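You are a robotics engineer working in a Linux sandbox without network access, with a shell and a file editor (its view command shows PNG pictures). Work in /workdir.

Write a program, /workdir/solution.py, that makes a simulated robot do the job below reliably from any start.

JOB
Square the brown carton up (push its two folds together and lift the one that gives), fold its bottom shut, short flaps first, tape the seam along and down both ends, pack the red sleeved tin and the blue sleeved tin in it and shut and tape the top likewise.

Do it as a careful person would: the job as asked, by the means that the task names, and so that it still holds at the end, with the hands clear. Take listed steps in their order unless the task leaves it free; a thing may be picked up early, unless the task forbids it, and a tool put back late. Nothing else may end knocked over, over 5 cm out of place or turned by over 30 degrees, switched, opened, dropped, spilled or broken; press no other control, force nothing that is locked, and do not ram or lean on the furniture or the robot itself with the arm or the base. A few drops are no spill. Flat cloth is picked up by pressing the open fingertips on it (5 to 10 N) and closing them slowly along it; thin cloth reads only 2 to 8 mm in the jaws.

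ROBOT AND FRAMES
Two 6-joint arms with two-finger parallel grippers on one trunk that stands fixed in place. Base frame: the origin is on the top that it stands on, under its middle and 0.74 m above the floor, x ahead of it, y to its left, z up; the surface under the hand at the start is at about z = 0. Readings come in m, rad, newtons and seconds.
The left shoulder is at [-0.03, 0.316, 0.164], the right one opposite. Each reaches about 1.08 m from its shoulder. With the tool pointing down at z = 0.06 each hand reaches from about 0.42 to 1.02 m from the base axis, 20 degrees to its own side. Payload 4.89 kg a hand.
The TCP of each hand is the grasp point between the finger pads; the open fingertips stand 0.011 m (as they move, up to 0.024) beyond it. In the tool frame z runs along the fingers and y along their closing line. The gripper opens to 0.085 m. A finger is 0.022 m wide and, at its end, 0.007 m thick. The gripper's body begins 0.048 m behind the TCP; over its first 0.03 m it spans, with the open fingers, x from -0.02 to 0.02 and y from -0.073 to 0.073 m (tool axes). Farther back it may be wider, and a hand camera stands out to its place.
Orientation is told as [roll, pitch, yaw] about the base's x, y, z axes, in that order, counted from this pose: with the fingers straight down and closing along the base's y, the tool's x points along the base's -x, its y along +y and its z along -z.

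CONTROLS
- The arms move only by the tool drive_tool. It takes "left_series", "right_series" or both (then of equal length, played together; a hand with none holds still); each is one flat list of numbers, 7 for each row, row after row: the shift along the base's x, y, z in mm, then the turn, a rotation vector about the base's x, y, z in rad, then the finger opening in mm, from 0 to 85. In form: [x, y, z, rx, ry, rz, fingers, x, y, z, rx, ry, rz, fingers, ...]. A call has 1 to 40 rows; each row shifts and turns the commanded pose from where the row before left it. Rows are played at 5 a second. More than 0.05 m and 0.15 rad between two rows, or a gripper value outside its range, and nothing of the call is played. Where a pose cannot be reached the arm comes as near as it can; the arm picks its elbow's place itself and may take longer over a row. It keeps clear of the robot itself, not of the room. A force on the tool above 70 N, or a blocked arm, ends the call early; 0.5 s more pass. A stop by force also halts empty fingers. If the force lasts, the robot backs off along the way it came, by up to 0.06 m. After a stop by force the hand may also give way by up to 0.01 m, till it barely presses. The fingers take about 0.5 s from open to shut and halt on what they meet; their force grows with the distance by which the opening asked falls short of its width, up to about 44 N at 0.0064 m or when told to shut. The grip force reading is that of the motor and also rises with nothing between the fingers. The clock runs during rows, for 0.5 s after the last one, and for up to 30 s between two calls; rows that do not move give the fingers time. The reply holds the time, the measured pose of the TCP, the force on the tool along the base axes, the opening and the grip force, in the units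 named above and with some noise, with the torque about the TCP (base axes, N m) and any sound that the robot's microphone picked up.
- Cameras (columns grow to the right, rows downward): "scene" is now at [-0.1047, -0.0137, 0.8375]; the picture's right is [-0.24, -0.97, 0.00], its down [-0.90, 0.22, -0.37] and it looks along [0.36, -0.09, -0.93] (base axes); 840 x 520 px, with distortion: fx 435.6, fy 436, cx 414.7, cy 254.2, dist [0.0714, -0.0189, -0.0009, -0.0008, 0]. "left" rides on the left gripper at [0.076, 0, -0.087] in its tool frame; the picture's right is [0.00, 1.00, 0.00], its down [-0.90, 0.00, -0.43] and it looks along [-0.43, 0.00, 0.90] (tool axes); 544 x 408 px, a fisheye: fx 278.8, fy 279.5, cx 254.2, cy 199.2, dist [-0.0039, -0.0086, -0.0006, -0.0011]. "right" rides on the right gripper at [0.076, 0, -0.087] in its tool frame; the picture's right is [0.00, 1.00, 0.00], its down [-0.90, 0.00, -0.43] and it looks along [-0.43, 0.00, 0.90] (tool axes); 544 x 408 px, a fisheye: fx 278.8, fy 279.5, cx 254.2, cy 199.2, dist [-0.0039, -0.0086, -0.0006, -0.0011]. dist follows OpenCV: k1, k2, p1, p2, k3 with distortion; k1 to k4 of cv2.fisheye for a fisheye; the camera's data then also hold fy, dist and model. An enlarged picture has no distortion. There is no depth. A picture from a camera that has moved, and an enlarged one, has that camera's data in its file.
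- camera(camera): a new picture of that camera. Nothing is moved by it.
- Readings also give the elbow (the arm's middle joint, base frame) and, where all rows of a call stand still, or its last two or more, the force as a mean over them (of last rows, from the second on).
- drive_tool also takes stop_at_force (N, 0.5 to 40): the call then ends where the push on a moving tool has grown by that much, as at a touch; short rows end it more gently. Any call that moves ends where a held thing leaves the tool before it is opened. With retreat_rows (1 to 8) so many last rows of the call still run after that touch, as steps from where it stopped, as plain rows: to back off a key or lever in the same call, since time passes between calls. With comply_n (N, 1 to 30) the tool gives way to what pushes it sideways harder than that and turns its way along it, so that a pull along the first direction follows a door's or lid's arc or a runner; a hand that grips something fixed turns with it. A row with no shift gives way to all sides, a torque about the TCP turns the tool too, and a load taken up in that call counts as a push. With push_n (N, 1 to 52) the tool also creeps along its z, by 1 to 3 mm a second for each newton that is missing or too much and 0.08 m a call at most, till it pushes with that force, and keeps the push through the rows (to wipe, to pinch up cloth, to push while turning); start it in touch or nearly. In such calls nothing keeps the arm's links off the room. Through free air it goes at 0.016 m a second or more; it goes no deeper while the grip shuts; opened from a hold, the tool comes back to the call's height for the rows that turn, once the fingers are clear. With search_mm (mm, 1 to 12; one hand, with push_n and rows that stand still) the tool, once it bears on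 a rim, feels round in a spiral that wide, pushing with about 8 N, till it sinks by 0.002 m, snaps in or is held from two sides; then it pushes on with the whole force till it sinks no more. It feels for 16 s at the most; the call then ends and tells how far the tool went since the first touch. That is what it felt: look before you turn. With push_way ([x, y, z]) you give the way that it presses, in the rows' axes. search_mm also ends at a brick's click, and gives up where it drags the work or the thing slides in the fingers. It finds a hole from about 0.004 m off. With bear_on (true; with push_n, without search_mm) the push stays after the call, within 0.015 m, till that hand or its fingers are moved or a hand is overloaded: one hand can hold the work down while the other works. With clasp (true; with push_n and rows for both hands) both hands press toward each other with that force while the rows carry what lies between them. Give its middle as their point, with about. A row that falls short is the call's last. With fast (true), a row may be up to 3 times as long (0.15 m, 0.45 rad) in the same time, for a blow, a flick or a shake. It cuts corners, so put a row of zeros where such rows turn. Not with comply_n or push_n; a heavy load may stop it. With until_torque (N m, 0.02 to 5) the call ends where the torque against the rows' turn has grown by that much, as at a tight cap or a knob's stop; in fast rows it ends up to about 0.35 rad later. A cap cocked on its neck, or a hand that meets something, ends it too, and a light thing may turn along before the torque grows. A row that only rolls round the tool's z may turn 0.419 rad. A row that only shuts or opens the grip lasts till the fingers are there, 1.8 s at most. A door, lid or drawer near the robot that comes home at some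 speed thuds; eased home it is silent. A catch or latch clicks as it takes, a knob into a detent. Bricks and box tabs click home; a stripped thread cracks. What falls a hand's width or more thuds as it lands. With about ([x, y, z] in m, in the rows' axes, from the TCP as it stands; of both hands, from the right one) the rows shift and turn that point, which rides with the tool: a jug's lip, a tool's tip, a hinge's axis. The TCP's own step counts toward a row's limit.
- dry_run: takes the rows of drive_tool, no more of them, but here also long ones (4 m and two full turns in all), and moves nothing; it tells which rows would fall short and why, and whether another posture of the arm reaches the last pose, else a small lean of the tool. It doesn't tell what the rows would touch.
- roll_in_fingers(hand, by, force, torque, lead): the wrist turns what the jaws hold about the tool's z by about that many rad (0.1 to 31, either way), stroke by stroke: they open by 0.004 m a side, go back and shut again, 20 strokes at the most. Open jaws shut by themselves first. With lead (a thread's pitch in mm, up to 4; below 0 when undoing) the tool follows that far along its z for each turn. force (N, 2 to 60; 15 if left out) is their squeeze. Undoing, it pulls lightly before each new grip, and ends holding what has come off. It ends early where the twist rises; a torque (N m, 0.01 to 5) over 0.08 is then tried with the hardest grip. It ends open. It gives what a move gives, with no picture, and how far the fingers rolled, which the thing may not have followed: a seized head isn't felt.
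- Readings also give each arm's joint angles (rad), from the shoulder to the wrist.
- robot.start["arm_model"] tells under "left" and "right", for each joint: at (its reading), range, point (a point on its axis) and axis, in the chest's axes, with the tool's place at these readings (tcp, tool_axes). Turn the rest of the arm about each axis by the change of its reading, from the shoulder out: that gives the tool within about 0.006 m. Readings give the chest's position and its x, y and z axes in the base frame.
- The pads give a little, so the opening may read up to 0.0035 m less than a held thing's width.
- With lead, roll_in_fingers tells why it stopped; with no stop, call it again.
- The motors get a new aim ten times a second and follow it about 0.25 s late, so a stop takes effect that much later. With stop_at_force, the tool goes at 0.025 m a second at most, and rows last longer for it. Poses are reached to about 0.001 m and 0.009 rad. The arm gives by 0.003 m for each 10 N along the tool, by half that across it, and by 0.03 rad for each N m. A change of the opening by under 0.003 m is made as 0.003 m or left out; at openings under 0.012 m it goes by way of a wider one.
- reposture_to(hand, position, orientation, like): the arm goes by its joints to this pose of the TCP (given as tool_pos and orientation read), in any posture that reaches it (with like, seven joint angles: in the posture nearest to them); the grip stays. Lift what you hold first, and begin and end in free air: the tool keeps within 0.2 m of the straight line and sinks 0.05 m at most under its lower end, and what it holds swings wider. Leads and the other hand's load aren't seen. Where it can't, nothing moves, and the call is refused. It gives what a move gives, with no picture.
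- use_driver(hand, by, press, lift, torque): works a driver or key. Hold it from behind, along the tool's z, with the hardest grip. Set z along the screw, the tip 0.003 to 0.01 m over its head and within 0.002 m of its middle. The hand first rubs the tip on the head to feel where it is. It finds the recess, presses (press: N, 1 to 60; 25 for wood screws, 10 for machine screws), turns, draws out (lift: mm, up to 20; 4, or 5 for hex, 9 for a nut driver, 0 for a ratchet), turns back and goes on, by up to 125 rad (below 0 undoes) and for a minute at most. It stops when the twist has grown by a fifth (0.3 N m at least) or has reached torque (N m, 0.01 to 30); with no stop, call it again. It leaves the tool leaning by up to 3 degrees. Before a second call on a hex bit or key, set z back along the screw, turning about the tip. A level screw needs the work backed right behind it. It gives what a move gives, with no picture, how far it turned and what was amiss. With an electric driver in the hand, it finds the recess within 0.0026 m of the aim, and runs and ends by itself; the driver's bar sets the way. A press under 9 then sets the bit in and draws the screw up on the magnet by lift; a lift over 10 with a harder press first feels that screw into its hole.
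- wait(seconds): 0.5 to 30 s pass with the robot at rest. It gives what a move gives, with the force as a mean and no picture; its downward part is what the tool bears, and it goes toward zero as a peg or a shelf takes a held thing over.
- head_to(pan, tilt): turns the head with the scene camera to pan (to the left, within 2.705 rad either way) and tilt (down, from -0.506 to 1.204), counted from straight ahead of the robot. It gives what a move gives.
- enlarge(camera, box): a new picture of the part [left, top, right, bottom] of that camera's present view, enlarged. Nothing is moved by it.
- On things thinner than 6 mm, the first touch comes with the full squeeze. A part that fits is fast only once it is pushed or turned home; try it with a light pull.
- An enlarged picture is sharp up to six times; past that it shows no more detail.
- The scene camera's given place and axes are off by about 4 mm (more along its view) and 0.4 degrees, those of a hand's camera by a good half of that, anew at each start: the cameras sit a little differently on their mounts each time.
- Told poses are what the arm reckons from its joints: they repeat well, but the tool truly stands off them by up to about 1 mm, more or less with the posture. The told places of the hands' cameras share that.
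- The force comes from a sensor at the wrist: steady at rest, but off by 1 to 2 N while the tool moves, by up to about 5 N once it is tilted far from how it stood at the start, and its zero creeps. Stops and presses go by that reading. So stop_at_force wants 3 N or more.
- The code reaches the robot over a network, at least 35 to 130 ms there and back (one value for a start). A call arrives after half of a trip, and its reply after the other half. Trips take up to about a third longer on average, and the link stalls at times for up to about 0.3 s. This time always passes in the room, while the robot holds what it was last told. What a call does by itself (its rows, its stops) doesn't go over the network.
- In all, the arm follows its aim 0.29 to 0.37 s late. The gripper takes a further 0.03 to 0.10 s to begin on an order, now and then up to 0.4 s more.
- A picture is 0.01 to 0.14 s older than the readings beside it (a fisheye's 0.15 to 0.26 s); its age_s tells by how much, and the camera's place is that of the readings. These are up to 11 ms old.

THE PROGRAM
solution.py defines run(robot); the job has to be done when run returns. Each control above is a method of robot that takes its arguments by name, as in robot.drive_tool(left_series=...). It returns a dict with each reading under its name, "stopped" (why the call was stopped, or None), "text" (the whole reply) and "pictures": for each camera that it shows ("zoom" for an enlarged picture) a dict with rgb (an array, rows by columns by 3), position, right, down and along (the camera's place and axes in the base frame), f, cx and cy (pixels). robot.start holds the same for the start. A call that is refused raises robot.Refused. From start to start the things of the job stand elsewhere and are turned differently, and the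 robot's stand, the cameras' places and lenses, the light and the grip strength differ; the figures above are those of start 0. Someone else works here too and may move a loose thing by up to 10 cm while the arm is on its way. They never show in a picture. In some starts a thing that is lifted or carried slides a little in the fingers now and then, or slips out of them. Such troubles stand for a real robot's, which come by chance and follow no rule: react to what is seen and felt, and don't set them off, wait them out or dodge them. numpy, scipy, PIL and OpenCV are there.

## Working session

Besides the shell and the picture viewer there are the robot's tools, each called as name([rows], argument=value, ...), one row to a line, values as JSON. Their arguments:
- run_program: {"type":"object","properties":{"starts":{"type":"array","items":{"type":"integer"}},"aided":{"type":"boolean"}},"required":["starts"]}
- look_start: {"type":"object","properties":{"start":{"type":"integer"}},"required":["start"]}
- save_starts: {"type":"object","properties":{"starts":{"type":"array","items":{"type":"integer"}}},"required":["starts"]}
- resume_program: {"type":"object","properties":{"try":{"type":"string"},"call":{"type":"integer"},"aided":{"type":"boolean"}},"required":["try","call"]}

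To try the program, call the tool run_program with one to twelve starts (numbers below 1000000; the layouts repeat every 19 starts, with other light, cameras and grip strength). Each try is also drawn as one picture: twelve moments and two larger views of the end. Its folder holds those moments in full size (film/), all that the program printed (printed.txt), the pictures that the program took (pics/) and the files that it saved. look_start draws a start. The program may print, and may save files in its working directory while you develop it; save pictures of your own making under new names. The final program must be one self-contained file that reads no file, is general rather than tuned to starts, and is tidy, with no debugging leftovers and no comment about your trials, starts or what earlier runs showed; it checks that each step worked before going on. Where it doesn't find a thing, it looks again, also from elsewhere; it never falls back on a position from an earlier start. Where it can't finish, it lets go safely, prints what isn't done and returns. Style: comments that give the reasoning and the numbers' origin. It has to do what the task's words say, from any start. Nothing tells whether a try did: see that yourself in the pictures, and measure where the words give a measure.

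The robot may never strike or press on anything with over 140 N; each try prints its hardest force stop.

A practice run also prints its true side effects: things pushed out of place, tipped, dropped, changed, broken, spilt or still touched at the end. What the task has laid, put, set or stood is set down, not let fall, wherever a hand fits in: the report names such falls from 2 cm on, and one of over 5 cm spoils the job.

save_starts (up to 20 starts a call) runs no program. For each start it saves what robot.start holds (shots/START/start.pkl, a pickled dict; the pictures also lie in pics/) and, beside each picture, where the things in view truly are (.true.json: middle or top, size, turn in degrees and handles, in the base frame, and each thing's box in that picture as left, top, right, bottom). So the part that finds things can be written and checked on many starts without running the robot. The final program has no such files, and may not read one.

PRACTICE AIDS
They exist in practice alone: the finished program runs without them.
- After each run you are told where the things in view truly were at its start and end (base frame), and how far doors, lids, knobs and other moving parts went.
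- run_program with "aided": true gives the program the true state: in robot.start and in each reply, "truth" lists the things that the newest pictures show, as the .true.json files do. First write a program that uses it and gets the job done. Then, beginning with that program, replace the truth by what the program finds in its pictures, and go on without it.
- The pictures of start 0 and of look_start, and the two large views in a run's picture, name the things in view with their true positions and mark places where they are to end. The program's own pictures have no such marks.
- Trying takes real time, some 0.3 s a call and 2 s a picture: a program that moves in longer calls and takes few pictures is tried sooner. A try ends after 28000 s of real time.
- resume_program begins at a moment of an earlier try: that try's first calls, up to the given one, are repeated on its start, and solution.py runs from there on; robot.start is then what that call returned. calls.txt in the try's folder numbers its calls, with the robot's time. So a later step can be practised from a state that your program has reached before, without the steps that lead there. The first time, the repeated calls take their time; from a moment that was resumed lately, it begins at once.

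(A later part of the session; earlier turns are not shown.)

run_program(starts=[316,317,318,319,320,321,322,323,324,325,326,330])

```text
start 316: the program ran to its end; ended at 1195 s after 433 calls; force stops 0; side effects: none; picture: runs/091_start316/film.png
truly, at the start (base frame, m): brown carton middle [0.245, -0.103, 0.002], turned -81.0 degrees; red sleeved tin middle [0.197, 0.086, 0.021], turned -26.0 degrees; brown carton inside top [0.201, -0.11, 0.079], turned -81.0 degrees; blue sleeved tin middle [0.449, 0.073, 0.021], turned 61.0 degrees; round pie tin middle [0.615, 0.105, 0.023], turned -90.0 degrees; round pie tin middle [0.62, 0.23, 0.023], turned -90.0 degrees; leaflet middle [0.577, -0.241, 0.133], turned -88.0 degrees; end handle middle [0.425, 0.207, 0.009], turned -90.0 degrees; end handle middle [0.425, 0.282, 0.009], turned -90.0 degrees; thumb nut middle [0.324, 0.195, 0.018], turned -90.0 degrees; tack pin middle [0.324, 0.25, 0.025], turned -90.0 degrees; tack pin middle [0.324, 0.295, 0.025], turned -90.0 degrees; thumb nut middle [0.281, 0.195, 0.018], turned -90.0 degrees; tack pin middle [0.281, 0.25, 0.025], turned -90.0 degrees; tack pin middle [0.281, 0.295, 0.025], turned -90.0 degrees; brown carton left top flap middle [0.325, -0.066, 0.008], turned to 0.0 degrees (shut 90.0, open 0.0)
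truly, at the end (base frame, m): brown carton middle [0.242, 0.049, 0.052], turned 43.0 degrees
truly, parts that move: brown carton left top flap turns from 90 (shut) to 0 (open) degrees: 0 at the start, 0 to 114.2 on the way, 90 at the end; brown carton front top flap turns from 90 (shut) to 0 (open) degrees: 0 at the start, -0.2 to 90.3 on the way, 90.3 at the end; brown carton left wall turns from 90 (shut) to 0 (open) degrees: 2 at the start, 2 to 135 on the way, 89.4 at the end; brown carton left bottom flap turns from 90 (shut) to 0 (open) degrees: 0 at the start, 0 to 116.8 on the way, 89.7 at the end; brown carton front bottom flap turns from 90 (shut) to 0 (open) degrees: 0 at the start, -8.7 to 90.3 on the way, 90 at the end; brown carton back wall turns from 90 (shut) to 0 (open) degrees: 178 at the start, 45 to 178 on the way, 90.6 at the end; brown carton right wall turns from 90 (shut) to 0 (open) degrees: 2 at the start, 2 to 135 on the way, 89.4 at the end; brown carton back bottom flap turns from 90 (shut) to 0 (open) degrees: 0 at the start, -5.9 to 90.3 on the way, 90 at the end
Letting go and looking again: a move was stopped (stopped in row 7 (left hand): the force on the tool changed by as much as was asked; the commanded pose now lies on the row's line, as far along as the tool got).
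Done: square the carton.
Done: stand it bottom up.
Done: fold the bottom's short flaps.
Done: fold the bottom's long flaps.
Done: tape the bottom.
Done: turn the box over.
Done: pack the red tin.
Letting go and looking again: a move was stopped (stopped in row 9 (left hand): the held thing left the tool; the commanded pose is now the measured one).
Done: pack the blue tin.
Done: fold the top's short flaps.
Done: fold the top's long flaps.
Done: tape the top.
Done: put the tape gun back.

start 317: the program ran to its end; ended at 1244 s after 456 calls; force stops 0; side effects: none; picture: runs/091_start317/film.png
truly, at the start (base frame, m): brown carton middle [0.281, -0.217, 0.002], turned -113.0 degrees; red sleeved tin middle [0.181, 0.02, 0.021], turned -172.0 degrees; brown carton inside top [0.24, -0.199, 0.079], turned -113.0 degrees; blue sleeved tin middle [0.428, 0.068, 0.021], turned 66.0 degrees; leaflet middle [0.522, -0.263, 0.133], turned -98.0 degrees; round pie tin middle [0.565, 0.055, 0.023], turned -90.0 degrees; brown carton back top flap middle [0.305, -0.389, 0.011], turned to 0.0 degrees (shut 90.0, open 0.0); round pie tin middle [0.57, 0.18, 0.023], turned -90.0 degrees; brown carton front top flap middle [0.363, -0.251, 0.002], turned to 0.0 degrees (shut 90.0, open 0.0); brown carton left top flap middle [0.369, -0.226, 0.008], turned to 0.0 degrees (shut 90.0, open 0.0); brown carton back wall middle [0.223, -0.355, 0.011], turned to 178.0 degrees (shut 90.0, open 0.0); end handle middle [0.375, 0.157, 0.009], turned -90.0 degrees; brown carton left wall middle [0.29, -0.193, 0.008], turned to 2.0 degrees (shut 90.0, open 0.0); round pie tin middle [0.57, -0.65, 0.023], turned -90.0 degrees; red tape gun middle [0.189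, -0.587, 0.029], turned -9.0 degrees; end handle middle [0.375, 0.232, 0.009], turned -90.0 degrees
truly, at the end (base frame, m): brown carton middle [0.248, 0.04, 0.052], turned 45.0 degrees
truly, parts that move: brown carton back top flap turns from 90 (shut) to 0 (open) degrees: 0 at the start, -0.3 to 90.3 on the way, 90.3 at the end; brown carton front top flap turns from 90 (shut) to 0 (open) degrees: 0 at the start, -0.2 to 90.3 on the way, 90.3 at the end; brown carton left top flap turns from 90 (shut) to 0 (open) degrees: 0 at the start, 0 to 114.6 on the way, 90 at the end; brown carton back wall turns from 90 (shut) to 0 (open) degrees: 178 at the start, 45.1 to 178 on the way, 90.9 at the end; brown carton left wall turns from 90 (shut) to 0 (open) degrees: 2 at the start, 2 to 134.9 on the way, 89.1 at the end; brown carton left bottom flap turns from 90 (shut) to 0 (open) degrees: 0 at the start, 0 to 116.3 on the way, 89.7 at the end; brown carton front bottom flap turns from 90 (shut) to 0 (open) degrees: 0 at the start, 0 to 90.3 on the way, 90 at the end; brown carton back bottom flap turns from 90 (shut) to 0 (open) degrees: 0 at the start, 0 to 90.3 on the way, 90 at the end
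Done: square the carton.
Done: stand it bottom up.
Done: fold the bottom's short flaps.
Done: fold the bottom's long flaps.
Done: tape the bottom.
Done: turn the box over.
Done: pack the red tin.
Done: pack the blue tin.
Done: fold the top's short flaps.
Done: fold the top's long flaps.
Done: tape the top.
Done: put the tape gun back.

start 318: the program ran to its end; ended at 1367 s after 509 calls; force stops 0; side effects: none; picture: runs/091_start318/film.png
truly, at the start (base frame, m): brown carton middle [0.166, -0.21, 0.002], turned -86.0 degrees; red sleeved tin middle [0.147, 0.007, 0.021], turned -118.0 degrees; brown carton inside top [0.122, -0.213, 0.079], turned -86.0 degrees; blue sleeved tin middle [0.435, 0.021, 0.021], turned 115.0 degrees; round pie tin middle [0.565, 0.055, 0.023], turned -90.0 degrees; leaflet middle [0.519, -0.265, 0.133], turned -87.0 degrees; red tape gun middle [0.216, -0.574, 0.029], turned -10.0 degrees; end handle middle [0.375, 0.157, 0.009], turned -90.0 degrees; round pie tin middle [0.57, 0.18, 0.023], turned -90.0 degrees; thumb nut middle [0.274, 0.145, 0.018], turned -90.0 degrees; brown carton left top flap middle [0.249, -0.178, 0.008], turned to 0.0 degrees (shut 90.0, open 0.0); round pie tin middle [0.57, -0.65, 0.023], turned -90.0 degrees; brown carton front top flap middle [0.255, -0.203, 0.002], turned to 0.0 degrees (shut 90.0, open 0.0); tack pin middle [0.274, 0.2, 0.025], turned -90.0 degrees; end handle middle [0.375, 0.232, 0.009], turned -90.0 degrees; thumb nut middle [0.231, 0.145, 0.018], turned -90.0 degrees
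truly, at the end (base frame, m): brown carton middle [0.248, 0.038, 0.052], turned 43.0 degrees
truly, parts that move: brown carton left top flap turns from 90 (shut) to 0 (open) degrees: 0 at the start, 0 to 115.3 on the way, 90 at the end; brown carton front top flap turns from 90 (shut) to 0 (open) degrees: 0 at the start, -1 to 90.3 on the way, 90.3 at the end; brown carton left wall turns from 90 (shut) to 0 (open) degrees: 2 at the start, 2 to 135 on the way, 89.1 at the end; brown carton left bottom flap turns from 90 (shut) to 0 (open) degrees: 0 at the start, 0 to 117.3 on the way, 89.7 at the end; brown carton front bottom flap turns from 90 (shut) to 0 (open) degrees: 0 at the start, -0.1 to 90.3 on the way, 90 at the end; brown carton back wall turns from 90 (shut) to 0 (open) degrees: 178 at the start, 45 to 178 on the way, 90.9 at the end; brown carton right wall turns from 90 (shut) to 0 (open) degrees: 2 at the start, 2 to 135 on the way, 89.1 at the end; brown carton back bottom flap turns from 90 (shut) to 0 (open) degrees: 0 at the start, 0 to 90.3 on the way, 90 at the end
Done: square the carton.
Done: stand it bottom up.
Done: fold the bottom's short flaps.
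Done: fold the bottom's long flaps.
Letting go and looking again: a move was stopped (stopped in row 15 (left hand): the held thing left the tool; the commanded pose is now the measured one).
Done: tape the bottom.
Done: turn the box over.
Done: pack the red tin.
Letting go and looking again: the fingers missed the blue tin.
Done: pack the blue tin.
Done: fold the top's short flaps.
Done: fold the top's long flaps.
Done: tape the top.
Done: put the tape gun back.

start 319: the program ran to its end; ended at 1172 s after 425 calls; force stops 0; side effects: none; picture: runs/091_start319/film.png
truly, at the start (base frame, m): brown carton middle [0.206, -0.139, 0.002], turned -101.0 degrees; red sleeved tin middle [0.305, 0.08, 0.021], turned 13.0 degrees; brown carton inside top [0.162, -0.131, 0.079], turned -101.0 degrees; blue sleeved tin middle [0.449, 0.093, 0.021], turned -72.0 degrees; round pie tin middle [0.615, 0.105, 0.023], turned -90.0 degrees; round pie tin middle [0.62, 0.23, 0.023], turned -90.0 degrees; leaflet middle [0.585, -0.184, 0.133], turned -91.0 degrees; end handle middle [0.425, 0.207, 0.009], turned -90.0 degrees; end handle middle [0.425, 0.282, 0.009], turned -90.0 degrees; round pie tin middle [0.62, -0.6, 0.023], turned -90.0 degrees; thumb nut middle [0.324, 0.195, 0.018], turned -90.0 degrees; tack pin middle [0.324, 0.25, 0.025], turned -90.0 degrees; tack pin middle [0.324, 0.295, 0.025], turned -90.0 degrees; thumb nut middle [0.281, 0.195, 0.018], turned -90.0 degrees; tack pin middle [0.281, 0.25, 0.025], turned -90.0 degrees; tack pin middle [0.281, 0.295, 0.025], turned -90.0 degrees
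truly, at the end (base frame, m): brown carton middle [0.242, 0.055, 0.052], turned 42.0 degrees
truly, parts that move: brown carton left top flap turns from 90 (shut) to 0 (open) degrees: 0 at the start, 0 to 114 on the way, 90 at the end; brown carton left bottom flap turns from 90 (shut) to 0 (open) degrees: 0 at the start, 0 to 116.3 on the way, 89.7 at the end; brown carton left wall turns from 90 (shut) to 0 (open) degrees: 2 at the start, 2 to 134.9 on the way, 89.5 at the end; brown carton front top flap turns from 90 (shut) to 0 (open) degrees: 0 at the start, -5.9 to 90.3 on the way, 90.3 at the end; brown carton front bottom flap turns from 90 (shut) to 0 (open) degrees: 0 at the start, -0.1 to 90.3 on the way, 90 at the end; brown carton back wall turns from 90 (shut) to 0 (open) degrees: 178 at the start, 45.1 to 178 on the way, 90.5 at the end; brown carton back top flap turns from 90 (shut) to 0 (open) degrees: 0 at the start, -5.3 to 90.3 on the way, 90.3 at the end; brown carton back bottom flap turns from 90 (shut) to 0 (open) degrees: 0 at the start, 0 to 90.3 on the way, 90 at the end
Done: square the carton.
Done: stand it bottom up.
Done: fold the bottom's short flaps.
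Done: fold the bottom's long flaps.
Done: tape the bottom.
Done: turn the box over.
Done: pack the red tin.
Done: pack the blue tin.
Letting go and looking again: the carton is not where it was.
Done: fold the top's short flaps.
Done: fold the top's long flaps.
Done: tape the top.
Done: put the tape gun back.

start 320: the program ran to its end; ended at 1139 s after 416 calls; force stops 0; side effects: none; picture: runs/091_start320/film.png
truly, at the start (base frame, m): brown carton middle [0.25, -0.112, 0.002], turned -103.0 degrees; red sleeved tin middle [0.162, 0.115, 0.021], turned -26.0 degrees; brown carton inside top [0.207, -0.102, 0.079], turned -103.0 degrees; blue sleeved tin middle [0.388, 0.12, 0.021], turned 171.0 degrees; leaflet middle [0.593, -0.146, 0.133], turned -92.0 degrees; round pie tin middle [0.615, 0.155, 0.023], turned -90.0 degrees; round pie tin middle [0.62, 0.28, 0.023], turned -90.0 degrees; end handle middle [0.425, 0.257, 0.009], turned -90.0 degrees; end handle middle [0.425, 0.332, 0.009], turned -90.0 degrees; thumb nut middle [0.324, 0.245, 0.018], turned -90.0 degrees; tack pin middle [0.324, 0.3, 0.025], turned -90.0 degrees; tack pin middle [0.324, 0.345, 0.025], turned -90.0 degrees; thumb nut middle [0.281, 0.245, 0.018], turned -90.0 degrees; tack pin middle [0.281, 0.3, 0.025], turned -90.0 degrees; tack pin middle [0.281, 0.345, 0.025], turned -90.0 degrees; round pie tin middle [0.62, -0.55, 0.023], turned -90.0 degrees
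truly, at the end (base frame, m): brown carton middle [0.236, 0.052, 0.052], turned 42.0 degrees
truly, parts that move: brown carton left top flap turns from 90 (shut) to 0 (open) degrees: 0 at the start, 0 to 114.7 on the way, 90 at the end; brown carton left bottom flap turns from 90 (shut) to 0 (open) degrees: 0 at the start, 0 to 117.3 on the way, 89.7 at the end; brown carton front bottom flap turns from 90 (shut) to 0 (open) degrees: 0 at the start, -0.2 to 90.3 on the way, 90 at the end; brown carton left wall turns from 90 (shut) to 0 (open) degrees: 2 at the start, 2 to 135 on the way, 89.4 at the end; brown carton front top flap turns from 90 (shut) to 0 (open) degrees: 0 at the start, -5.8 to 90.3 on the way, 90.3 at the end; brown carton back wall turns from 90 (shut) to 0 (open) degrees: 178 at the start, 45 to 178 on the way, 90.6 at the end; brown carton back bottom flap turns from 90 (shut) to 0 (open) degrees: 0 at the start, 0 to 90.3 on the way, 90 at the end; brown carton back top flap turns from 90 (shut) to 0 (open) degrees: 0 at the start, -5 to 90.3 on the way, 90.3 at the end
Done: square the carton.
Done: stand it bottom up.
Done: fold the bottom's short flaps.
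Done: fold the bottom's long flaps.
Done: tape the bottom.
Done: turn the box over.
Done: pack the red tin.
Done: pack the blue tin.
Done: fold the top's short flaps.
Done: fold the top's long flaps.
Done: tape the top.
Done: put the tape gun back.

start 321: the program ran to its end; ended at 1188 s after 458 calls; force stops 0; side effects: none; picture: runs/091_start321/film.png
truly, at the start (base frame, m): brown carton middle [0.158, -0.09, 0.002], turned -81.0 degrees; red sleeved tin middle [0.177, 0.09, 0.021], turned 108.0 degrees; brown carton inside top [0.114, -0.097, 0.079], turned -81.0 degrees; blue sleeved tin middle [0.417, 0.068, 0.021], turned -179.0 degrees; leaflet middle [0.574, -0.271, 0.133], turned -86.0 degrees; round pie tin middle [0.62, 0.23, 0.023], turned -90.0 degrees; round pie tin middle [0.615, 0.105, 0.023], turned -90.0 degrees; end handle middle [0.425, 0.207, 0.009], turned -90.0 degrees; end handle middle [0.425, 0.282, 0.009], turned -90.0 degrees; tack pin middle [0.324, 0.25, 0.025], turned -90.0 degrees; tack pin middle [0.324, 0.295, 0.025], turned -90.0 degrees; thumb nut middle [0.324, 0.195, 0.018], turned -90.0 degrees; brown carton back top flap middle [0.268, -0.225, 0.011], turned to 0.0 degrees (shut 90.0, open 0.0); brown carton right top flap middle [0.268, -0.25, 0.004], turned to -0.0 degrees (shut 90.0, open 0.0); tack pin middle [0.281, 0.25, 0.025], turned -90.0 degrees; tack pin middle [0.281, 0.295, 0.025], turned -90.0 degrees
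truly, at the end (base frame, m): brown carton middle [0.237, 0.053, 0.052], turned 44.0 degrees
truly, parts that move: brown carton back top flap turns from 90 (shut) to 0 (open) degrees: 0 at the start, -5 to 90.3 on the way, 90.3 at the end; brown carton right top flap turns from 90 (shut) to 0 (open) degrees: -0 at the start, -0 to 114.5 on the way, 90 at the end; brown carton left top flap turns from 90 (shut) to 0 (open) degrees: 0 at the start, 0 to 115.5 on the way, 90 at the end; brown carton front top flap turns from 90 (shut) to 0 (open) degrees: 0 at the start, -5.8 to 90.3 on the way, 90.3 at the end; brown carton left wall turns from 90 (shut) to 0 (open) degrees: 2 at the start, 2 to 135 on the way, 89.5 at the end; brown carton left bottom flap turns from 90 (shut) to 0 (open) degrees: 0 at the start, 0 to 117.2 on the way, 89.7 at the end; brown carton front bottom flap turns from 90 (shut) to 0 (open) degrees: 0 at the start, -0.1 to 90.3 on the way, 90 at the end; brown carton back wall turns from 90 (shut) to 0 (open) degrees: 178 at the start, 45 to 178 on the way, 90.5 at the end
Done: square the carton.
Done: stand it bottom up.
Done: fold the bottom's short flaps.
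Done: fold the bottom's long flaps.
Done: tape the bottom.
Done: turn the box over.
Letting go and looking again: a move was stopped (stopped in row 17 (left hand): the held thing left the tool; the commanded pose is now the measured one).
Done: pack the red tin.
Done: pack the blue tin.
Letting go and looking again: the carton is not where it was.
Done: fold the top's short flaps.
Done: fold the top's long flaps.
Done: tape the top.
Done: put the tape gun back.

start 322: the program ran to its end; ended at 1118 s after 416 calls; force stops 0; side effects: none; picture: runs/091_start322/film.png
truly, at the start (base frame, m): brown carton middle [0.204, -0.159, 0.002], turned -62.0 degrees; red sleeved tin middle [0.142, 0.051, 0.021], turned -167.0 degrees; brown carton inside top [0.164, -0.18, 0.079], turned -62.0 degrees; blue sleeved tin middle [0.454, -0.025, 0.021], turned -129.0 degrees; round pie tin middle [0.62, -0.6, 0.023], turned -90.0 degrees; round pie tin middle [0.615, 0.105, 0.023], turned -90.0 degrees; leaflet middle [0.525, -0.321, 0.133], turned -92.0 degrees; round pie tin middle [0.62, 0.23, 0.023], turned -90.0 degrees; red tape gun middle [0.249, -0.548, 0.029], turned 2.0 degrees; end handle middle [0.425, 0.207, 0.009], turned -90.0 degrees; thumb nut middle [0.324, 0.195, 0.018], turned -90.0 degrees
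truly, at the end (base frame, m): brown carton middle [0.235, 0.051, 0.052], turned 43.0 degrees
truly, parts that move: brown carton front top flap turns from 90 (shut) to 0 (open) degrees: 0 at the start, -0.3 to 90.3 on the way, 90.3 at the end; brown carton left top flap turns from 90 (shut) to 0 (open) degrees: 0 at the start, 0 to 115.4 on the way, 90 at the end; brown carton back top flap turns from 90 (shut) to 0 (open) degrees: -0 at the start, -0.9 to 90.3 on the way, 90.3 at the end; brown carton right top flap turns from 90 (shut) to 0 (open) degrees: -0 at the start, -0 to 115 on the way, 90 at the end; brown carton left wall turns from 90 (shut) to 0 (open) degrees: 2 at the start, 2 to 135 on the way, 89.6 at the end; brown carton left bottom flap turns from 90 (shut) to 0 (open) degrees: 0 at the start, 0 to 118 on the way, 89.7 at the end; brown carton front bottom flap turns from 90 (shut) to 0 (open) degrees: 0 at the start, 0 to 90.3 on the way, 90 at the end; brown carton back wall turns from 90 (shut) to 0 (open) degrees: 178 at the start, 45 to 178 on the way, 90.4 at the end
Done: square the carton.
Done: stand it bottom up.
Done: fold the bottom's short flaps.
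Done: fold the bottom's long flaps.
Done: tape the bottom.
Done: turn the box over.
Done: pack the red tin.
Done: pack the blue tin.
Done: fold the top's short flaps.
Done: fold the top's long flaps.
Done: tape the top.
Done: put the tape gun back.

start 323: the program ran to its end; ended at 1184 s after 431 calls; force stops 0; side effects: none; picture: runs/091_start323/film.png
truly, at the start (base frame, m): brown carton middle [0.188, -0.232, 0.002], turned -116.0 degrees; red sleeved tin middle [0.139, 0.017, 0.021], turned -73.0 degrees; brown carton inside top [0.148, -0.212, 0.079], turned -116.0 degrees; blue sleeved tin middle [0.326, 0.025, 0.021], turned -56.0 degrees; red tape gun middle [0.21, -0.597, 0.029], turned -13.0 degrees; round pie tin middle [0.57, -0.65, 0.023], turned -90.0 degrees; leaflet middle [0.551, -0.326, 0.133], turned -90.0 degrees; brown carton back top flap middle [0.202, -0.405, 0.011], turned to 0.0 degrees (shut 90.0, open 0.0); round pie tin middle [0.565, 0.055, 0.023], turned -90.0 degrees; thumb nut middle [0.274, 0.145, 0.018], turned -90.0 degrees; end handle middle [0.375, 0.157, 0.009], turned -90.0 degrees; thumb nut middle [0.231, 0.145, 0.018], turned -90.0 degrees; tack pin middle [0.274, 0.2, 0.025], turned -90.0 degrees; brown carton left top flap middle [0.276, -0.247, 0.008], turned to 0.0 degrees (shut 90.0, open 0.0); brown carton front top flap middle [0.268, -0.271, 0.002], turned to 0.0 degrees (shut 90.0, open 0.0); thumb nut middle [0.188, 0.145, 0.018], turned -90.0 degrees
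truly, at the end (base frame, m): brown carton middle [0.257, 0.036, 0.052], turned 43.0 degrees
truly, parts that move: brown carton back top flap turns from 90 (shut) to 0 (open) degrees: 0 at the start, 0 to 90.3 on the way, 90.3 at the end; brown carton left top flap turns from 90 (shut) to 0 (open) degrees: 0 at the start, 0 to 114.8 on the way, 90 at the end; brown carton front top flap turns from 90 (shut) to 0 (open) degrees: 0 at the start, -0.2 to 90.3 on the way, 90.3 at the end; brown carton left bottom flap turns from 90 (shut) to 0 (open) degrees: 0 at the start, 0 to 116.4 on the way, 89.7 at the end; brown carton front bottom flap turns from 90 (shut) to 0 (open) degrees: 0 at the start, -0.1 to 90.3 on the way, 90 at the end; brown carton left wall turns from 90 (shut) to 0 (open) degrees: 2 at the start, 2 to 135 on the way, 89.8 at the end; brown carton back wall turns from 90 (shut) to 0 (open) degrees: 178 at the start, 45 to 178 on the way, 90.2 at the end; brown carton back bottom flap turns from 90 (shut) to 0 (open) degrees: 0 at the start, 0 to 90.3 on the way, 90 at the end
Done: square the carton.
Done: stand it bottom up.
Done: fold the bottom's short flaps.
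Done: fold the bottom's long flaps.
Done: tape the bottom.
Done: turn the box over.
Done: pack the red tin.
Done: pack the blue tin.
Done: fold the top's short flaps.
Done: fold the top's long flaps.
Done: tape the top.
Done: put the tape gun back.

start 324: the program ran to its end; ended at 1130 s after 436 calls; force stops 0; side effects: none; picture: runs/091_start324/film.png
truly, at the start (base frame, m): brown carton middle [0.305, 0.1, 0.002], turned -83.0 degrees; red sleeved tin middle [0.218, 0.287, 0.021], turned -137.0 degrees; brown carton inside top [0.261, 0.094, 0.079], turned -83.0 degrees; blue sleeved tin middle [0.439, 0.297, 0.021], turned -126.0 degrees; leaflet middle [0.578, -0.007, 0.133], turned -95.0 degrees; brown carton back top flap middle [0.411, -0.038, 0.011], turned to 0.0 degrees (shut 90.0, open 0.0); brown carton front top flap middle [0.393, 0.111, 0.002], turned to 0.0 degrees (shut 90.0, open 0.0); brown carton left top flap middle [0.386, 0.135, 0.008], turned to 0.0 degrees (shut 90.0, open 0.0); brown carton back wall middle [0.323, -0.049, 0.011], turned to 178.0 degrees (shut 90.0, open 0.0); flat strap middle [0.418, 0.75, 0.015], turned -90.0 degrees; brown carton left wall middle [0.302, 0.125, 0.008], turned to 2.0 degrees (shut 90.0, open 0.0); flat strap middle [0.466, 0.75, 0.015], turned -90.0 degrees; leaflet middle [0.597, 0.75, 0.133], turned -90.0 degrees; brown carton back bottom flap middle [0.235, -0.06, 0.011], turned to 0.0 degrees (shut 90.0, open 0.0); brown carton left bottom flap middle [0.218, 0.114, 0.008], turned to 0.0 degrees (shut 90.0, open 0.0); brown carton front bottom flap middle [0.217, 0.089, 0.002], turned to 0.0 degrees (shut 90.0, open 0.0)
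truly, at the end (base frame, m): brown carton middle [0.234, 0.053, 0.052], turned 42.0 degrees
truly, parts that move: brown carton back top flap turns from 90 (shut) to 0 (open) degrees: 0 at the start, -5.2 to 90.3 on the way, 90.3 at the end; brown carton front top flap turns from 90 (shut) to 0 (open) degrees: 0 at the start, -5.7 to 90.3 on the way, 90.3 at the end; brown carton left top flap turns from 90 (shut) to 0 (open) degrees: 0 at the start, 0 to 113.3 on the way, 90 at the end; brown carton back wall turns from 90 (shut) to 0 (open) degrees: 178 at the start, 45 to 178 on the way, 90.3 at the end; brown carton left wall turns from 90 (shut) to 0 (open) degrees: 2 at the start, 2 to 135 on the way, 89.7 at the end; brown carton back bottom flap turns from 90 (shut) to 0 (open) degrees: 0 at the start, -5.8 to 90.3 on the way, 90 at the end; brown carton left bottom flap turns from 90 (shut) to 0 (open) degrees: 0 at the start, 0 to 117.9 on the way, 89.7 at the end; brown carton front bottom flap turns from 90 (shut) to 0 (open) degrees: 0 at the start, -5.7 to 90.3 on the way, 90 at the end
Done: square the carton.
Done: stand it bottom up.
Done: fold the bottom's short flaps.
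Done: fold the bottom's long flaps.
Done: tape the bottom.
Done: turn the box over.
Letting go and looking again: a move was stopped (stopped in row 7 (left hand): the held thing left the tool; the commanded pose is now the measured one).
Done: pack the red tin.
Done: pack the blue tin.
Done: fold the top's short flaps.
Done: fold the top's long flaps.
Done: tape the top.
Done: put the tape gun back.

start 325: the program ran to its end; ended at 1781 s after 616 calls; force stops 0; side effects: none; picture: runs/091_start325/film.png
truly, at the start (base frame, m): red sleeved tin middle [0.213, -0.409, 0.021], turned -15.0 degrees; brown carton inside top [0.135, -0.673, 0.079], turned -44.0 degrees; blue sleeved tin middle [0.483, -0.457, 0.021], turned -83.0 degrees; leaflet middle [0.597, 0.05, 0.133], turned -90.0 degrees; flat strap middle [0.466, 0.05, 0.015], turned -90.0 degrees; flat strap middle [0.418, 0.05, 0.015], turned -90.0 degrees; tack pin middle [0.324, -0.205, 0.025], turned -90.0 degrees; end handle middle [0.425, -0.218, 0.009], turned -90.0 degrees; red tape gun middle [0.268, -0.961, 0.029], turned 17.0 degrees; tack pin middle [0.281, -0.205, 0.025], turned -90.0 degrees; tack pin middle [0.324, -0.25, 0.025], turned -90.0 degrees; brown carton back bottom flap middle [0.212, -0.809, 0.011], turned to 0.0 degrees (shut 90.0, open 0.0); tack pin middle [0.281, -0.25, 0.025], turned -90.0 degrees; tack pin middle [0.238, -0.205, 0.025], turned -90.0 degrees; round pie tin middle [0.62, -0.27, 0.023], turned -90.0 degrees; end handle middle [0.425, -0.293, 0.009], turned -90.0 degrees
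truly, at the end (base frame, m): brown carton middle [0.314, -0.428, 0.052], turned 45.0 degrees
truly, parts that move: brown carton back bottom flap turns from 90 (shut) to 0 (open) degrees: 0 at the start, -0.9 to 90.3 on the way, 90 at the end; brown carton back wall turns from 90 (shut) to 0 (open) degrees: 178 at the start, 45 to 178 on the way, 90.2 at the end; brown carton back top flap turns from 90 (shut) to 0 (open) degrees: 0 at the start, -8.7 to 90.3 on the way, 90.3 at the end; brown carton front top flap turns from 90 (shut) to 0 (open) degrees: 0 at the start, -6.1 to 90.3 on the way, 90.3 at the end; brown carton right top flap turns from 90 (shut) to 0 (open) degrees: -0 at the start, -1.8 to 114.7 on the way, 90 at the end; brown carton left top flap turns from 90 (shut) to 0 (open) degrees: 0 at the start, 0 to 114.8 on the way, 90 at the end; brown carton front bottom flap turns from 90 (shut) to 0 (open) degrees: 0 at the start, -3.4 to 90.3 on the way, 90 at the end; brown carton left bottom flap turns from 90 (shut) to 0 (open) degrees: 0 at the start, -1.7 to 114.2 on the way, 89.7 at the end
Done: square the carton.
Done: stand it bottom up.
Letting go and looking again: a move was stopped (stopped in row 8 (left hand): the force on the tool changed by as much as was asked; the commanded pose now lies on the row's line, as far along as the tool got).
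Letting go and looking again: a move was stopped (stopped in row 8 (left hand): the force on the tool changed by as much as was asked; the commanded pose now lies on the row's line, as far along as the tool got).
Letting go and looking again: a move was stopped (stopped in row 8 (left hand): the force on the tool changed by as much as was asked; the commanded pose now lies on the row's line, as far along as the tool got).
Letting go and looking again: a move was stopped (stopped in row 8 (left hand): the force on the tool changed by as much as was asked; the commanded pose now lies on the row's line, as far along as the tool got).
Letting go and looking again: a move was stopped (stopped in row 8 (left hand): the force on the tool changed by as much as was asked; the commanded pose now lies on the row's line, as far along as the tool got).
Letting go and looking again: a move was stopped (stopped in row 8 (left hand): the force on the tool changed by as much as was asked; the commanded pose now lies on the row's line, as far along as the tool got).
Done: fold the bottom's short flaps.
Done: fold the bottom's long flaps.
Done: tape the bottom.
Done: turn the box over.
Done: pack the red tin.
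Done: pack the blue tin.
Letting go and looking again: a move was stopped (stopped in row 8 (left hand): the force on the tool changed by as much as was asked; the commanded pose now lies on the row's line, as far along as the tool got).
Letting go and looking again: a move was stopped (stopped in row 8 (left hand): the force on the tool changed by as much as was asked; the commanded pose now lies on the row's line, as far along as the tool got).
Done: fold the top's short flaps.
Done: fold the top's long flaps.
Letting go and looking again: the right hand found nothing to press on.
Done: tape the top.
Done: put the tape gun back.

start 326: the program ran to its end; ended at 1158 s after 434 calls; force stops 0; side effects: none; picture: runs/091_start326/film.png
truly, at the start (base frame, m): brown carton middle [0.202, -0.074, 0.002], turned -111.0 degrees; red sleeved tin middle [0.172, 0.115, 0.021], turned 73.0 degrees; brown carton inside top [0.16, -0.058, 0.079], turned -111.0 degrees; blue sleeved tin middle [0.394, 0.057, 0.021], turned -152.0 degrees; leaflet middle [0.596, -0.189, 0.133], turned -88.0 degrees; round pie tin middle [0.615, 0.155, 0.023], turned -90.0 degrees; brown carton front top flap middle [0.285, -0.106, 0.002], turned to 0.0 degrees (shut 90.0, open 0.0); round pie tin middle [0.62, 0.28, 0.023], turned -90.0 degrees; brown carton left top flap middle [0.29, -0.081, 0.008], turned to 0.0 degrees (shut 90.0, open 0.0); end handle middle [0.425, 0.257, 0.009], turned -90.0 degrees; brown carton back top flap middle [0.231, -0.246, 0.011], turned to 0.0 degrees (shut 90.0, open 0.0); end handle middle [0.425, 0.332, 0.009], turned -90.0 degrees; thumb nut middle [0.324, 0.245, 0.018], turned -90.0 degrees; tack pin middle [0.324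, 0.3, 0.025], turned -90.0 degrees; tack pin middle [0.324, 0.345, 0.025], turned -90.0 degrees; thumb nut middle [0.281, 0.245, 0.018], turned -90.0 degrees
truly, at the end (base frame, m): brown carton middle [0.239, 0.052, 0.052], turned 42.0 degrees
truly, parts that move: brown carton front top flap turns from 90 (shut) to 0 (open) degrees: 0 at the start, -6 to 90.3 on the way, 90.3 at the end; brown carton left top flap turns from 90 (shut) to 0 (open) degrees: 0 at the start, 0 to 114 on the way, 90 at the end; brown carton back top flap turns from 90 (shut) to 0 (open) degrees: 0 at the start, -5.5 to 90.3 on the way, 90.2 at the end; brown carton left wall turns from 90 (shut) to 0 (open) degrees: 2 at the start, 2 to 135 on the way, 90 at the end; brown carton left bottom flap turns from 90 (shut) to 0 (open) degrees: 0 at the start, 0 to 117.5 on the way, 89.7 at the end; brown carton front bottom flap turns from 90 (shut) to 0 (open) degrees: 0 at the start, -0.2 to 90.3 on the way, 90 at the end; brown carton back wall turns from 90 (shut) to 0 (open) degrees: 178 at the start, 45 to 178 on the way, 90 at the end; brown carton back bottom flap turns from 90 (shut) to 0 (open) degrees: 0 at the start, 0 to 90.3 on the way, 90 at the end
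Done: square the carton.
Done: stand it bottom up.
Done: fold the bottom's short flaps.
Done: fold the bottom's long flaps.
Done: tape the bottom.
Done: turn the box over.
Done: pack the red tin.
Done: pack the blue tin.
Letting go and looking again: the carton is not where it was.
Done: fold the top's short flaps.
Done: fold the top's long flaps.
Done: tape the top.
Done: put the tape gun back.

start 330: the program ran to its end; ended at 1079 s after 420 calls; force stops 0; side effects: none; picture: runs/091_start330/film.png
truly, at the start (base frame, m): brown carton middle [0.333, -0.222, 0.002], turned -128.0 degrees; red sleeved tin middle [0.107, -0.09, 0.021], turned -79.0 degrees; brown carton inside top [0.298, -0.195, 0.079], turned -128.0 degrees; blue sleeved tin middle [0.416, -0.023, 0.021], turned -165.0 degrees; leaflet middle [0.586, -0.37, 0.133], turned -91.0 degrees; round pie tin middle [0.615, 0.005, 0.023], turned -90.0 degrees; end handle middle [0.425, 0.107, 0.009], turned -90.0 degrees; thumb nut middle [0.324, 0.095, 0.018], turned -90.0 degrees; tack pin middle [0.324, 0.15, 0.025], turned -90.0 degrees; round pie tin middle [0.62, 0.13, 0.023], turned -90.0 degrees; end handle middle [0.425, 0.182, 0.009], turned -90.0 degrees; thumb nut middle [0.281, 0.095, 0.018], turned -90.0 degrees; brown carton back top flap middle [0.312, -0.395, 0.011], turned to 0.0 degrees (shut 90.0, open 0.0); tack pin middle [0.281, 0.15, 0.025], turned -90.0 degrees; brown carton left wall middle [0.349, -0.202, 0.008], turned to 2.0 degrees (shut 90.0, open 0.0); tack pin middle [0.324, 0.195, 0.025], turned -90.0 degrees
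truly, at the end (base frame, m): brown carton middle [0.287, -0.021, 0.052], turned 42.0 degrees; brown carton inside top [0.339, -0.078, 0.008], turned 42.0 degrees
truly, parts that move: brown carton back top flap turns from 90 (shut) to 0 (open) degrees: 0 at the start, 0 to 90.3 on the way, 90.3 at the end; brown carton left wall turns from 90 (shut) to 0 (open) degrees: 2 at the start, 2 to 135 on the way, 89.8 at the end; brown carton left bottom flap turns from 90 (shut) to 0 (open) degrees: 0 at the start, 0 to 117.6 on the way, 89.7 at the end; brown carton front bottom flap turns from 90 (shut) to 0 (open) degrees: 0 at the start, 0 to 90.3 on the way, 90 at the end; brown carton left top flap turns from 90 (shut) to 0 (open) degrees: 0 at the start, 0 to 114.8 on the way, 90 at the end; brown carton back bottom flap turns from 90 (shut) to 0 (open) degrees: 0 at the start, 0 to 90.3 on the way, 90 at the end; brown carton back wall turns from 90 (shut) to 0 (open) degrees: 178 at the start, 45 to 178 on the way, 90.2 at the end; brown carton front top flap turns from 90 (shut) to 0 (open) degrees: 0 at the start, -0.2 to 90.3 on the way, 90.3 at the end
Letting go and looking again: the red tin is not where it was.
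Done: square the carton.
Done: stand it bottom up.
Done: fold the bottom's short flaps.
Done: fold the bottom's long flaps.
Done: tape the bottom.
Done: turn the box over.
Done: pack the red tin.
Done: pack the blue tin.
Done: fold the top's short flaps.
Done: fold the top's long flaps.
Done: tape the top.
Done: put the tape gun back.
```

```bash
cd /workdir; sed -i "s/if d\['along'\]\[0\]<-0.1 and d\['along'\]\[1\]<-0.15 and d\['position'\]\[0\]>0.4 and d\['position'\]\[2\]<0.32:/if d['along'][0]<-0.05 and d['along'][1]<-0.1 and d['position'][0]>0.38 and d['position'][2]<0.36:/" dev/ends.py; python dev/ends.py 091_start31{6,7,8,9} 091_start32{0,1,2,3,4,5,6} 091_start330
```

```text
(no output)
```

View /workdir/v/a.png

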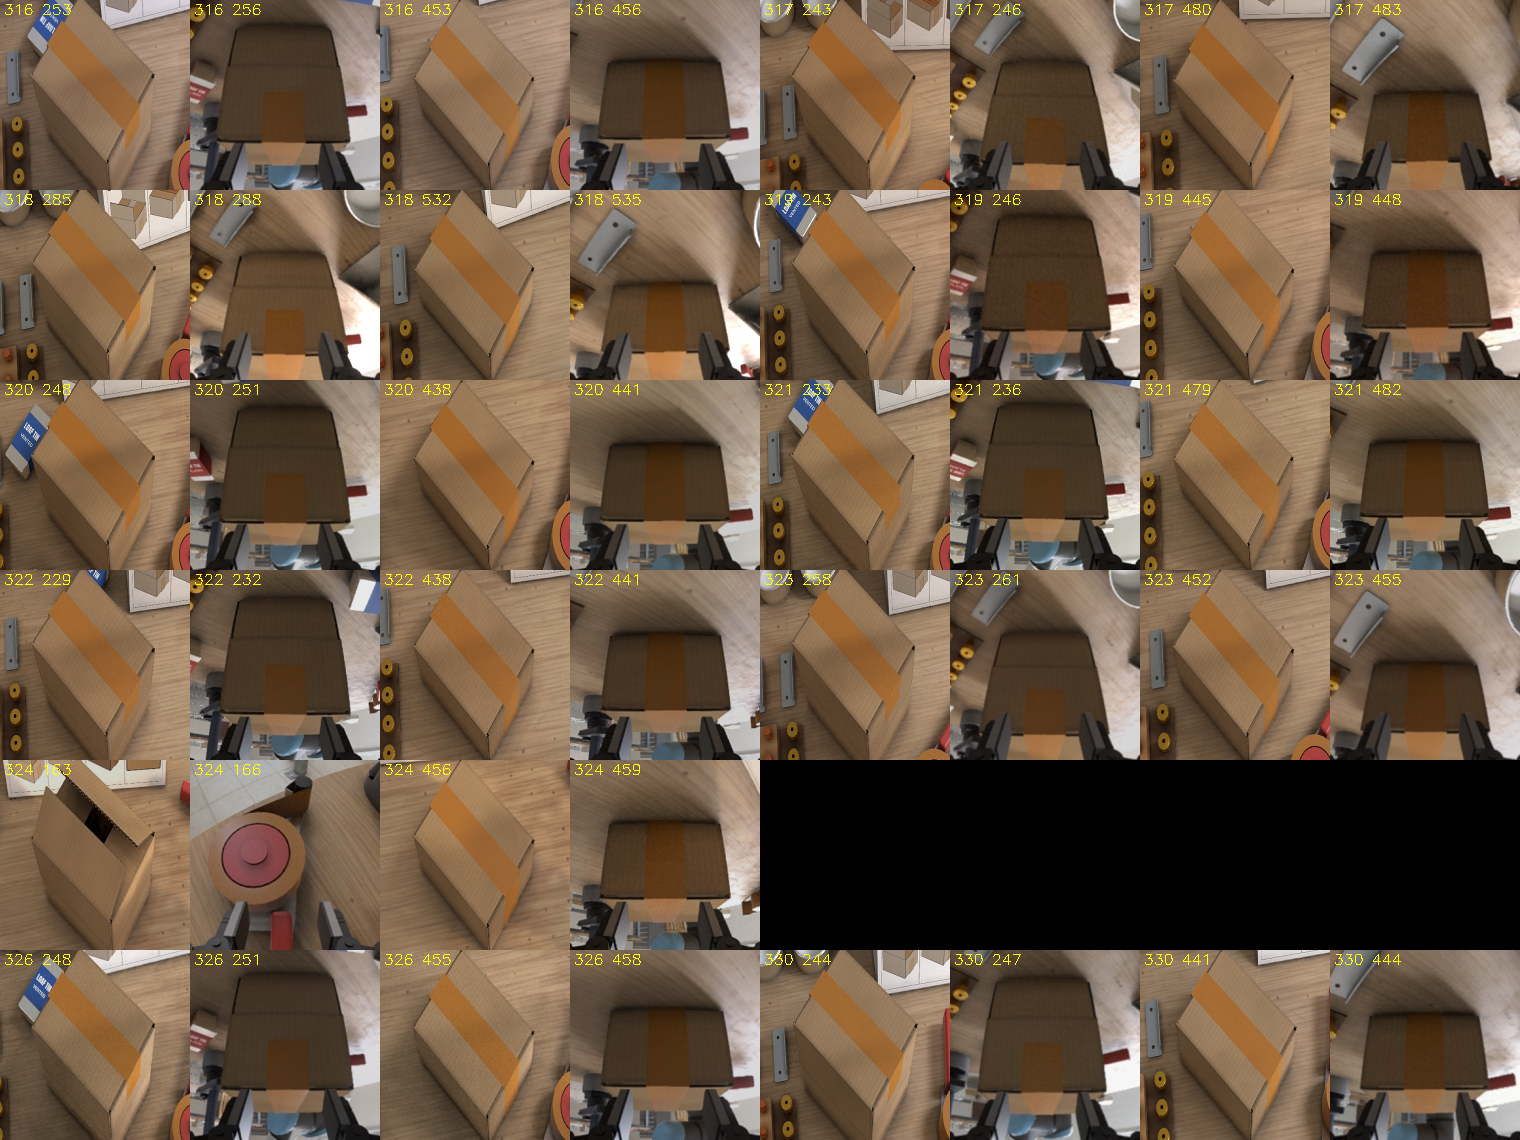

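View /workdir/runs/091_start325/film.png

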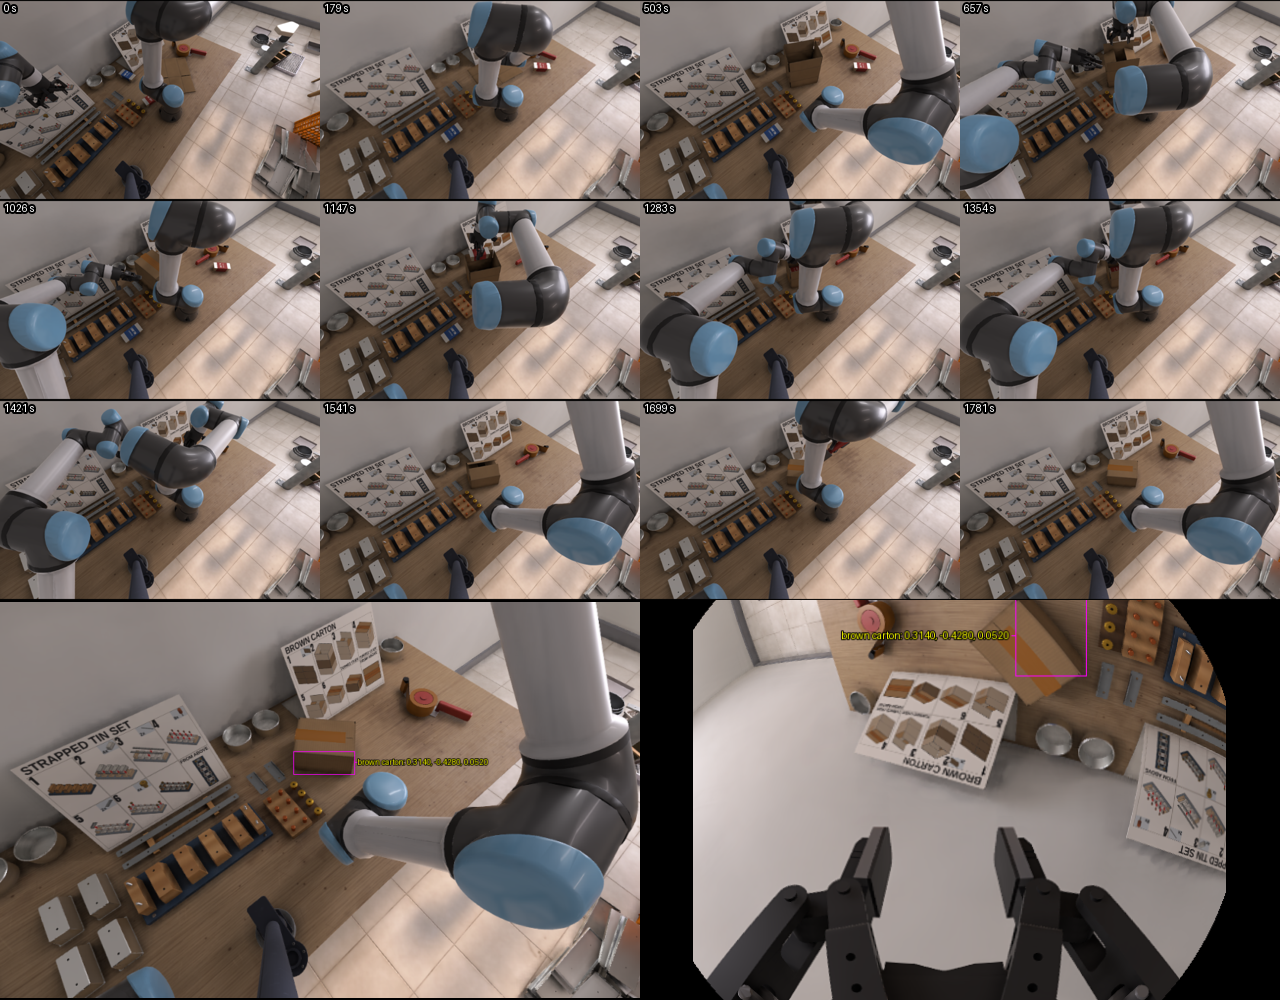

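```bash
cd /workdir; cat > dev/packed.py <<'EOF'
# the last hand picture that looks down into the box with both tins
import sys,glob,cv2,json,numpy as np
ims=[]
for r in sys.argv[1:]:
    r=glob.glob('/workdir/runs/%s'%r)[0]; best=None
    for f in sorted(glob.glob(r+'/pics/*_left.png')+glob.glob(r+'/pics/*_right.png')):
        d=json.load(open(f[:-3]+'json'))
        if d['along'][2]<-0.8 and 0.27<d['position'][2]<0.34 and '/000' not in f: best=f
    im=cv2.imread(best)[40:330,80:440]; im=cv2.convertScaleAbs(cv2.resize(im,(250,200)),alpha=1.6)
    cv2.putText(im,r[-3:]+' '+best.split('/')[-1][:3],(3,14),0,0.5,(0,255,255),1); ims.append(im)
ims+=[ims[0]*0]*(-len(ims)%6)
cv2.imwrite('/workdir/v/b.png',np.vstack([np.hstack(ims[i:i+6]) for i in range(0,len(ims),6)]))
EOF
python dev/packed.py 091_start31{6,7,8,9} 091_start32{0,1,2,3,4,5,6} 091_start330
cat > /tmp/q16.py <<'EOF'
import sys; sys.path.insert(0,'/workdir/dev')
from see import *
j=job_at('088_start268',4); p=j.plan
for shut in ((),):
  for d in ([0,0,0],[0.005,0,2],[-0.005,0,-2],[0,0.005,0],[0,-0.005,0]):
    box=S.upside_down(S.shifted(j.folding_site,np.array([d]))[0]); j.set_box(box)
    pair=p.spreading(box)
    for m in pair:
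        t=S.inverse(box.ground())@m.poses[1]; print(d,m.arm.side,round(m.room*1000),'p',t[:3,3],'z',t[:3,2],'x',t[:3,0],'top',box.top()-S.CARD+S.FLAP)
EOF
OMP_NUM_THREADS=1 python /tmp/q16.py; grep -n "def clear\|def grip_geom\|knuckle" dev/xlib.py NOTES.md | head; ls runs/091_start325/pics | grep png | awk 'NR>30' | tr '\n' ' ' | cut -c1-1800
```

```text
[0, 0, 0] left 15 p [0.019 0.02  0.248] z [-0.664 -0.342 -0.664] x [ 0.242 -0.94   0.242] top 0.25
[0, 0, 0] right 15 p [ 0.    -0.052  0.255] z [ 0.     0.5   -0.866] x [0.    0.866 0.5  ] top 0.25
[0.005, 0, 2] left 8 p [0.019 0.02  0.248] z [-0.664 -0.342 -0.664] x [ 0.242 -0.94   0.242] top 0.25
[0.005, 0, 2] right 8 p [-0.    -0.048  0.255] z [ 0.     0.342 -0.94 ] x [-0.    -0.94  -0.342] top 0.25
[-0.005, 0, -2] left 15 p [0.019 0.02  0.248] z [-0.664 -0.342 -0.664] x [ 0.242 -0.94   0.242] top 0.25
[-0.005, 0, -2] right 15 p [ 0.    -0.052  0.255] z [ 0.     0.5   -0.866] x [0.    0.866 0.5  ] top 0.25
[0, 0.005, 0] left 17 p [0.019 0.02  0.248] z [-0.664 -0.342 -0.664] x [ 0.242 -0.94   0.242] top 0.25
[0, 0.005, 0] right 17 p [-0.    -0.052  0.255] z [ 0.     0.5   -0.866] x [0.    0.866 0.5  ] top 0.25
[0, -0.005, 0] left 13 p [0.019 0.02  0.248] z [-0.664 -0.342 -0.664] x [ 0.242 -0.94   0.242] top 0.25
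[0, -0.005, 0] right 13 p [-0.    -0.052  0.255] z [ 0.     0.5   -0.866] x [0.    0.866 0.5  ] top 0.25
dev/xlib.py:194:def clear(h,q,qo=None,op=0.085):
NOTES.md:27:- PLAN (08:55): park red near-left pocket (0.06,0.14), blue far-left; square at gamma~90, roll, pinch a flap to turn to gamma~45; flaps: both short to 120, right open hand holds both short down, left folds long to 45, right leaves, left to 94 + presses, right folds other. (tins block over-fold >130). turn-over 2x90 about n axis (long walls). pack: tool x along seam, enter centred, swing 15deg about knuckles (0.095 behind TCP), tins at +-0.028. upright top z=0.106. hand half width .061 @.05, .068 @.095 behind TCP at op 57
154_zoom.png 157_scene.png 161_scene.png 165_scene.png 166_zoom.png 169_scene.png 173_scene.png 177_scene.png 178_zoom.png 181_scene.png 185_scene.png 189_scene.png 190_zoom.png 193_scene.png 197_scene.png 201_scene.png 202_zoom.png 205_scene.png 209_scene.png 213_scene.png 214_zoom.png 217_scene.png 221_scene.png 225_scene.png 226_zoom.png 229_scene.png 237_scene.png 238_zoom.png 241_scene.png 269_scene.png 270_zoom.png 272_scene.png 280_scene.png 281_zoom.png 284_right.png 292_scene.png 293_zoom.png 296_right.png 353_scene.png 354_zoom.png 357_right.png 361_left.png 364_scene.png 372_scene.png 373_zoom.png 376_scene.png 386_scene.png 387_zoom.png 390_scene.png 400_scene.png 401_zoom.png 403_scene.png 411_scene.png 412_zoom.png 415_right.png 421_scene.png 428_right.png 430_scene.png 431_zoom.png 433_scene.png 437_scene.png 438_zoom.png 441_right.png 447_scene.png 454_right.png 456_scene.png 457_zoom.png 459_scene.png 467_scene.png 468_zoom.png 471_scene.png 475_scene.png 479_scene.png 480_zoom.png 483_scene.png 487_scene.png 491_scene.png 492_zoom.png 495_scene.png 500_scene.png 501_zoom.png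 503_scene.png 511_scene.png 512_zoom.png 515_scene.png 523_scene.png 524_zoom.png 527_scene.png 555_scene.png 556_zoom.png 558_scene.png 566_scene.png 567_zoom.png 570_right.png 618_scene.png 626_scene.png 627_zoom.png 630_right.png 634_left.png 638_right.png 646_scene.png 647_zoom.png 
```

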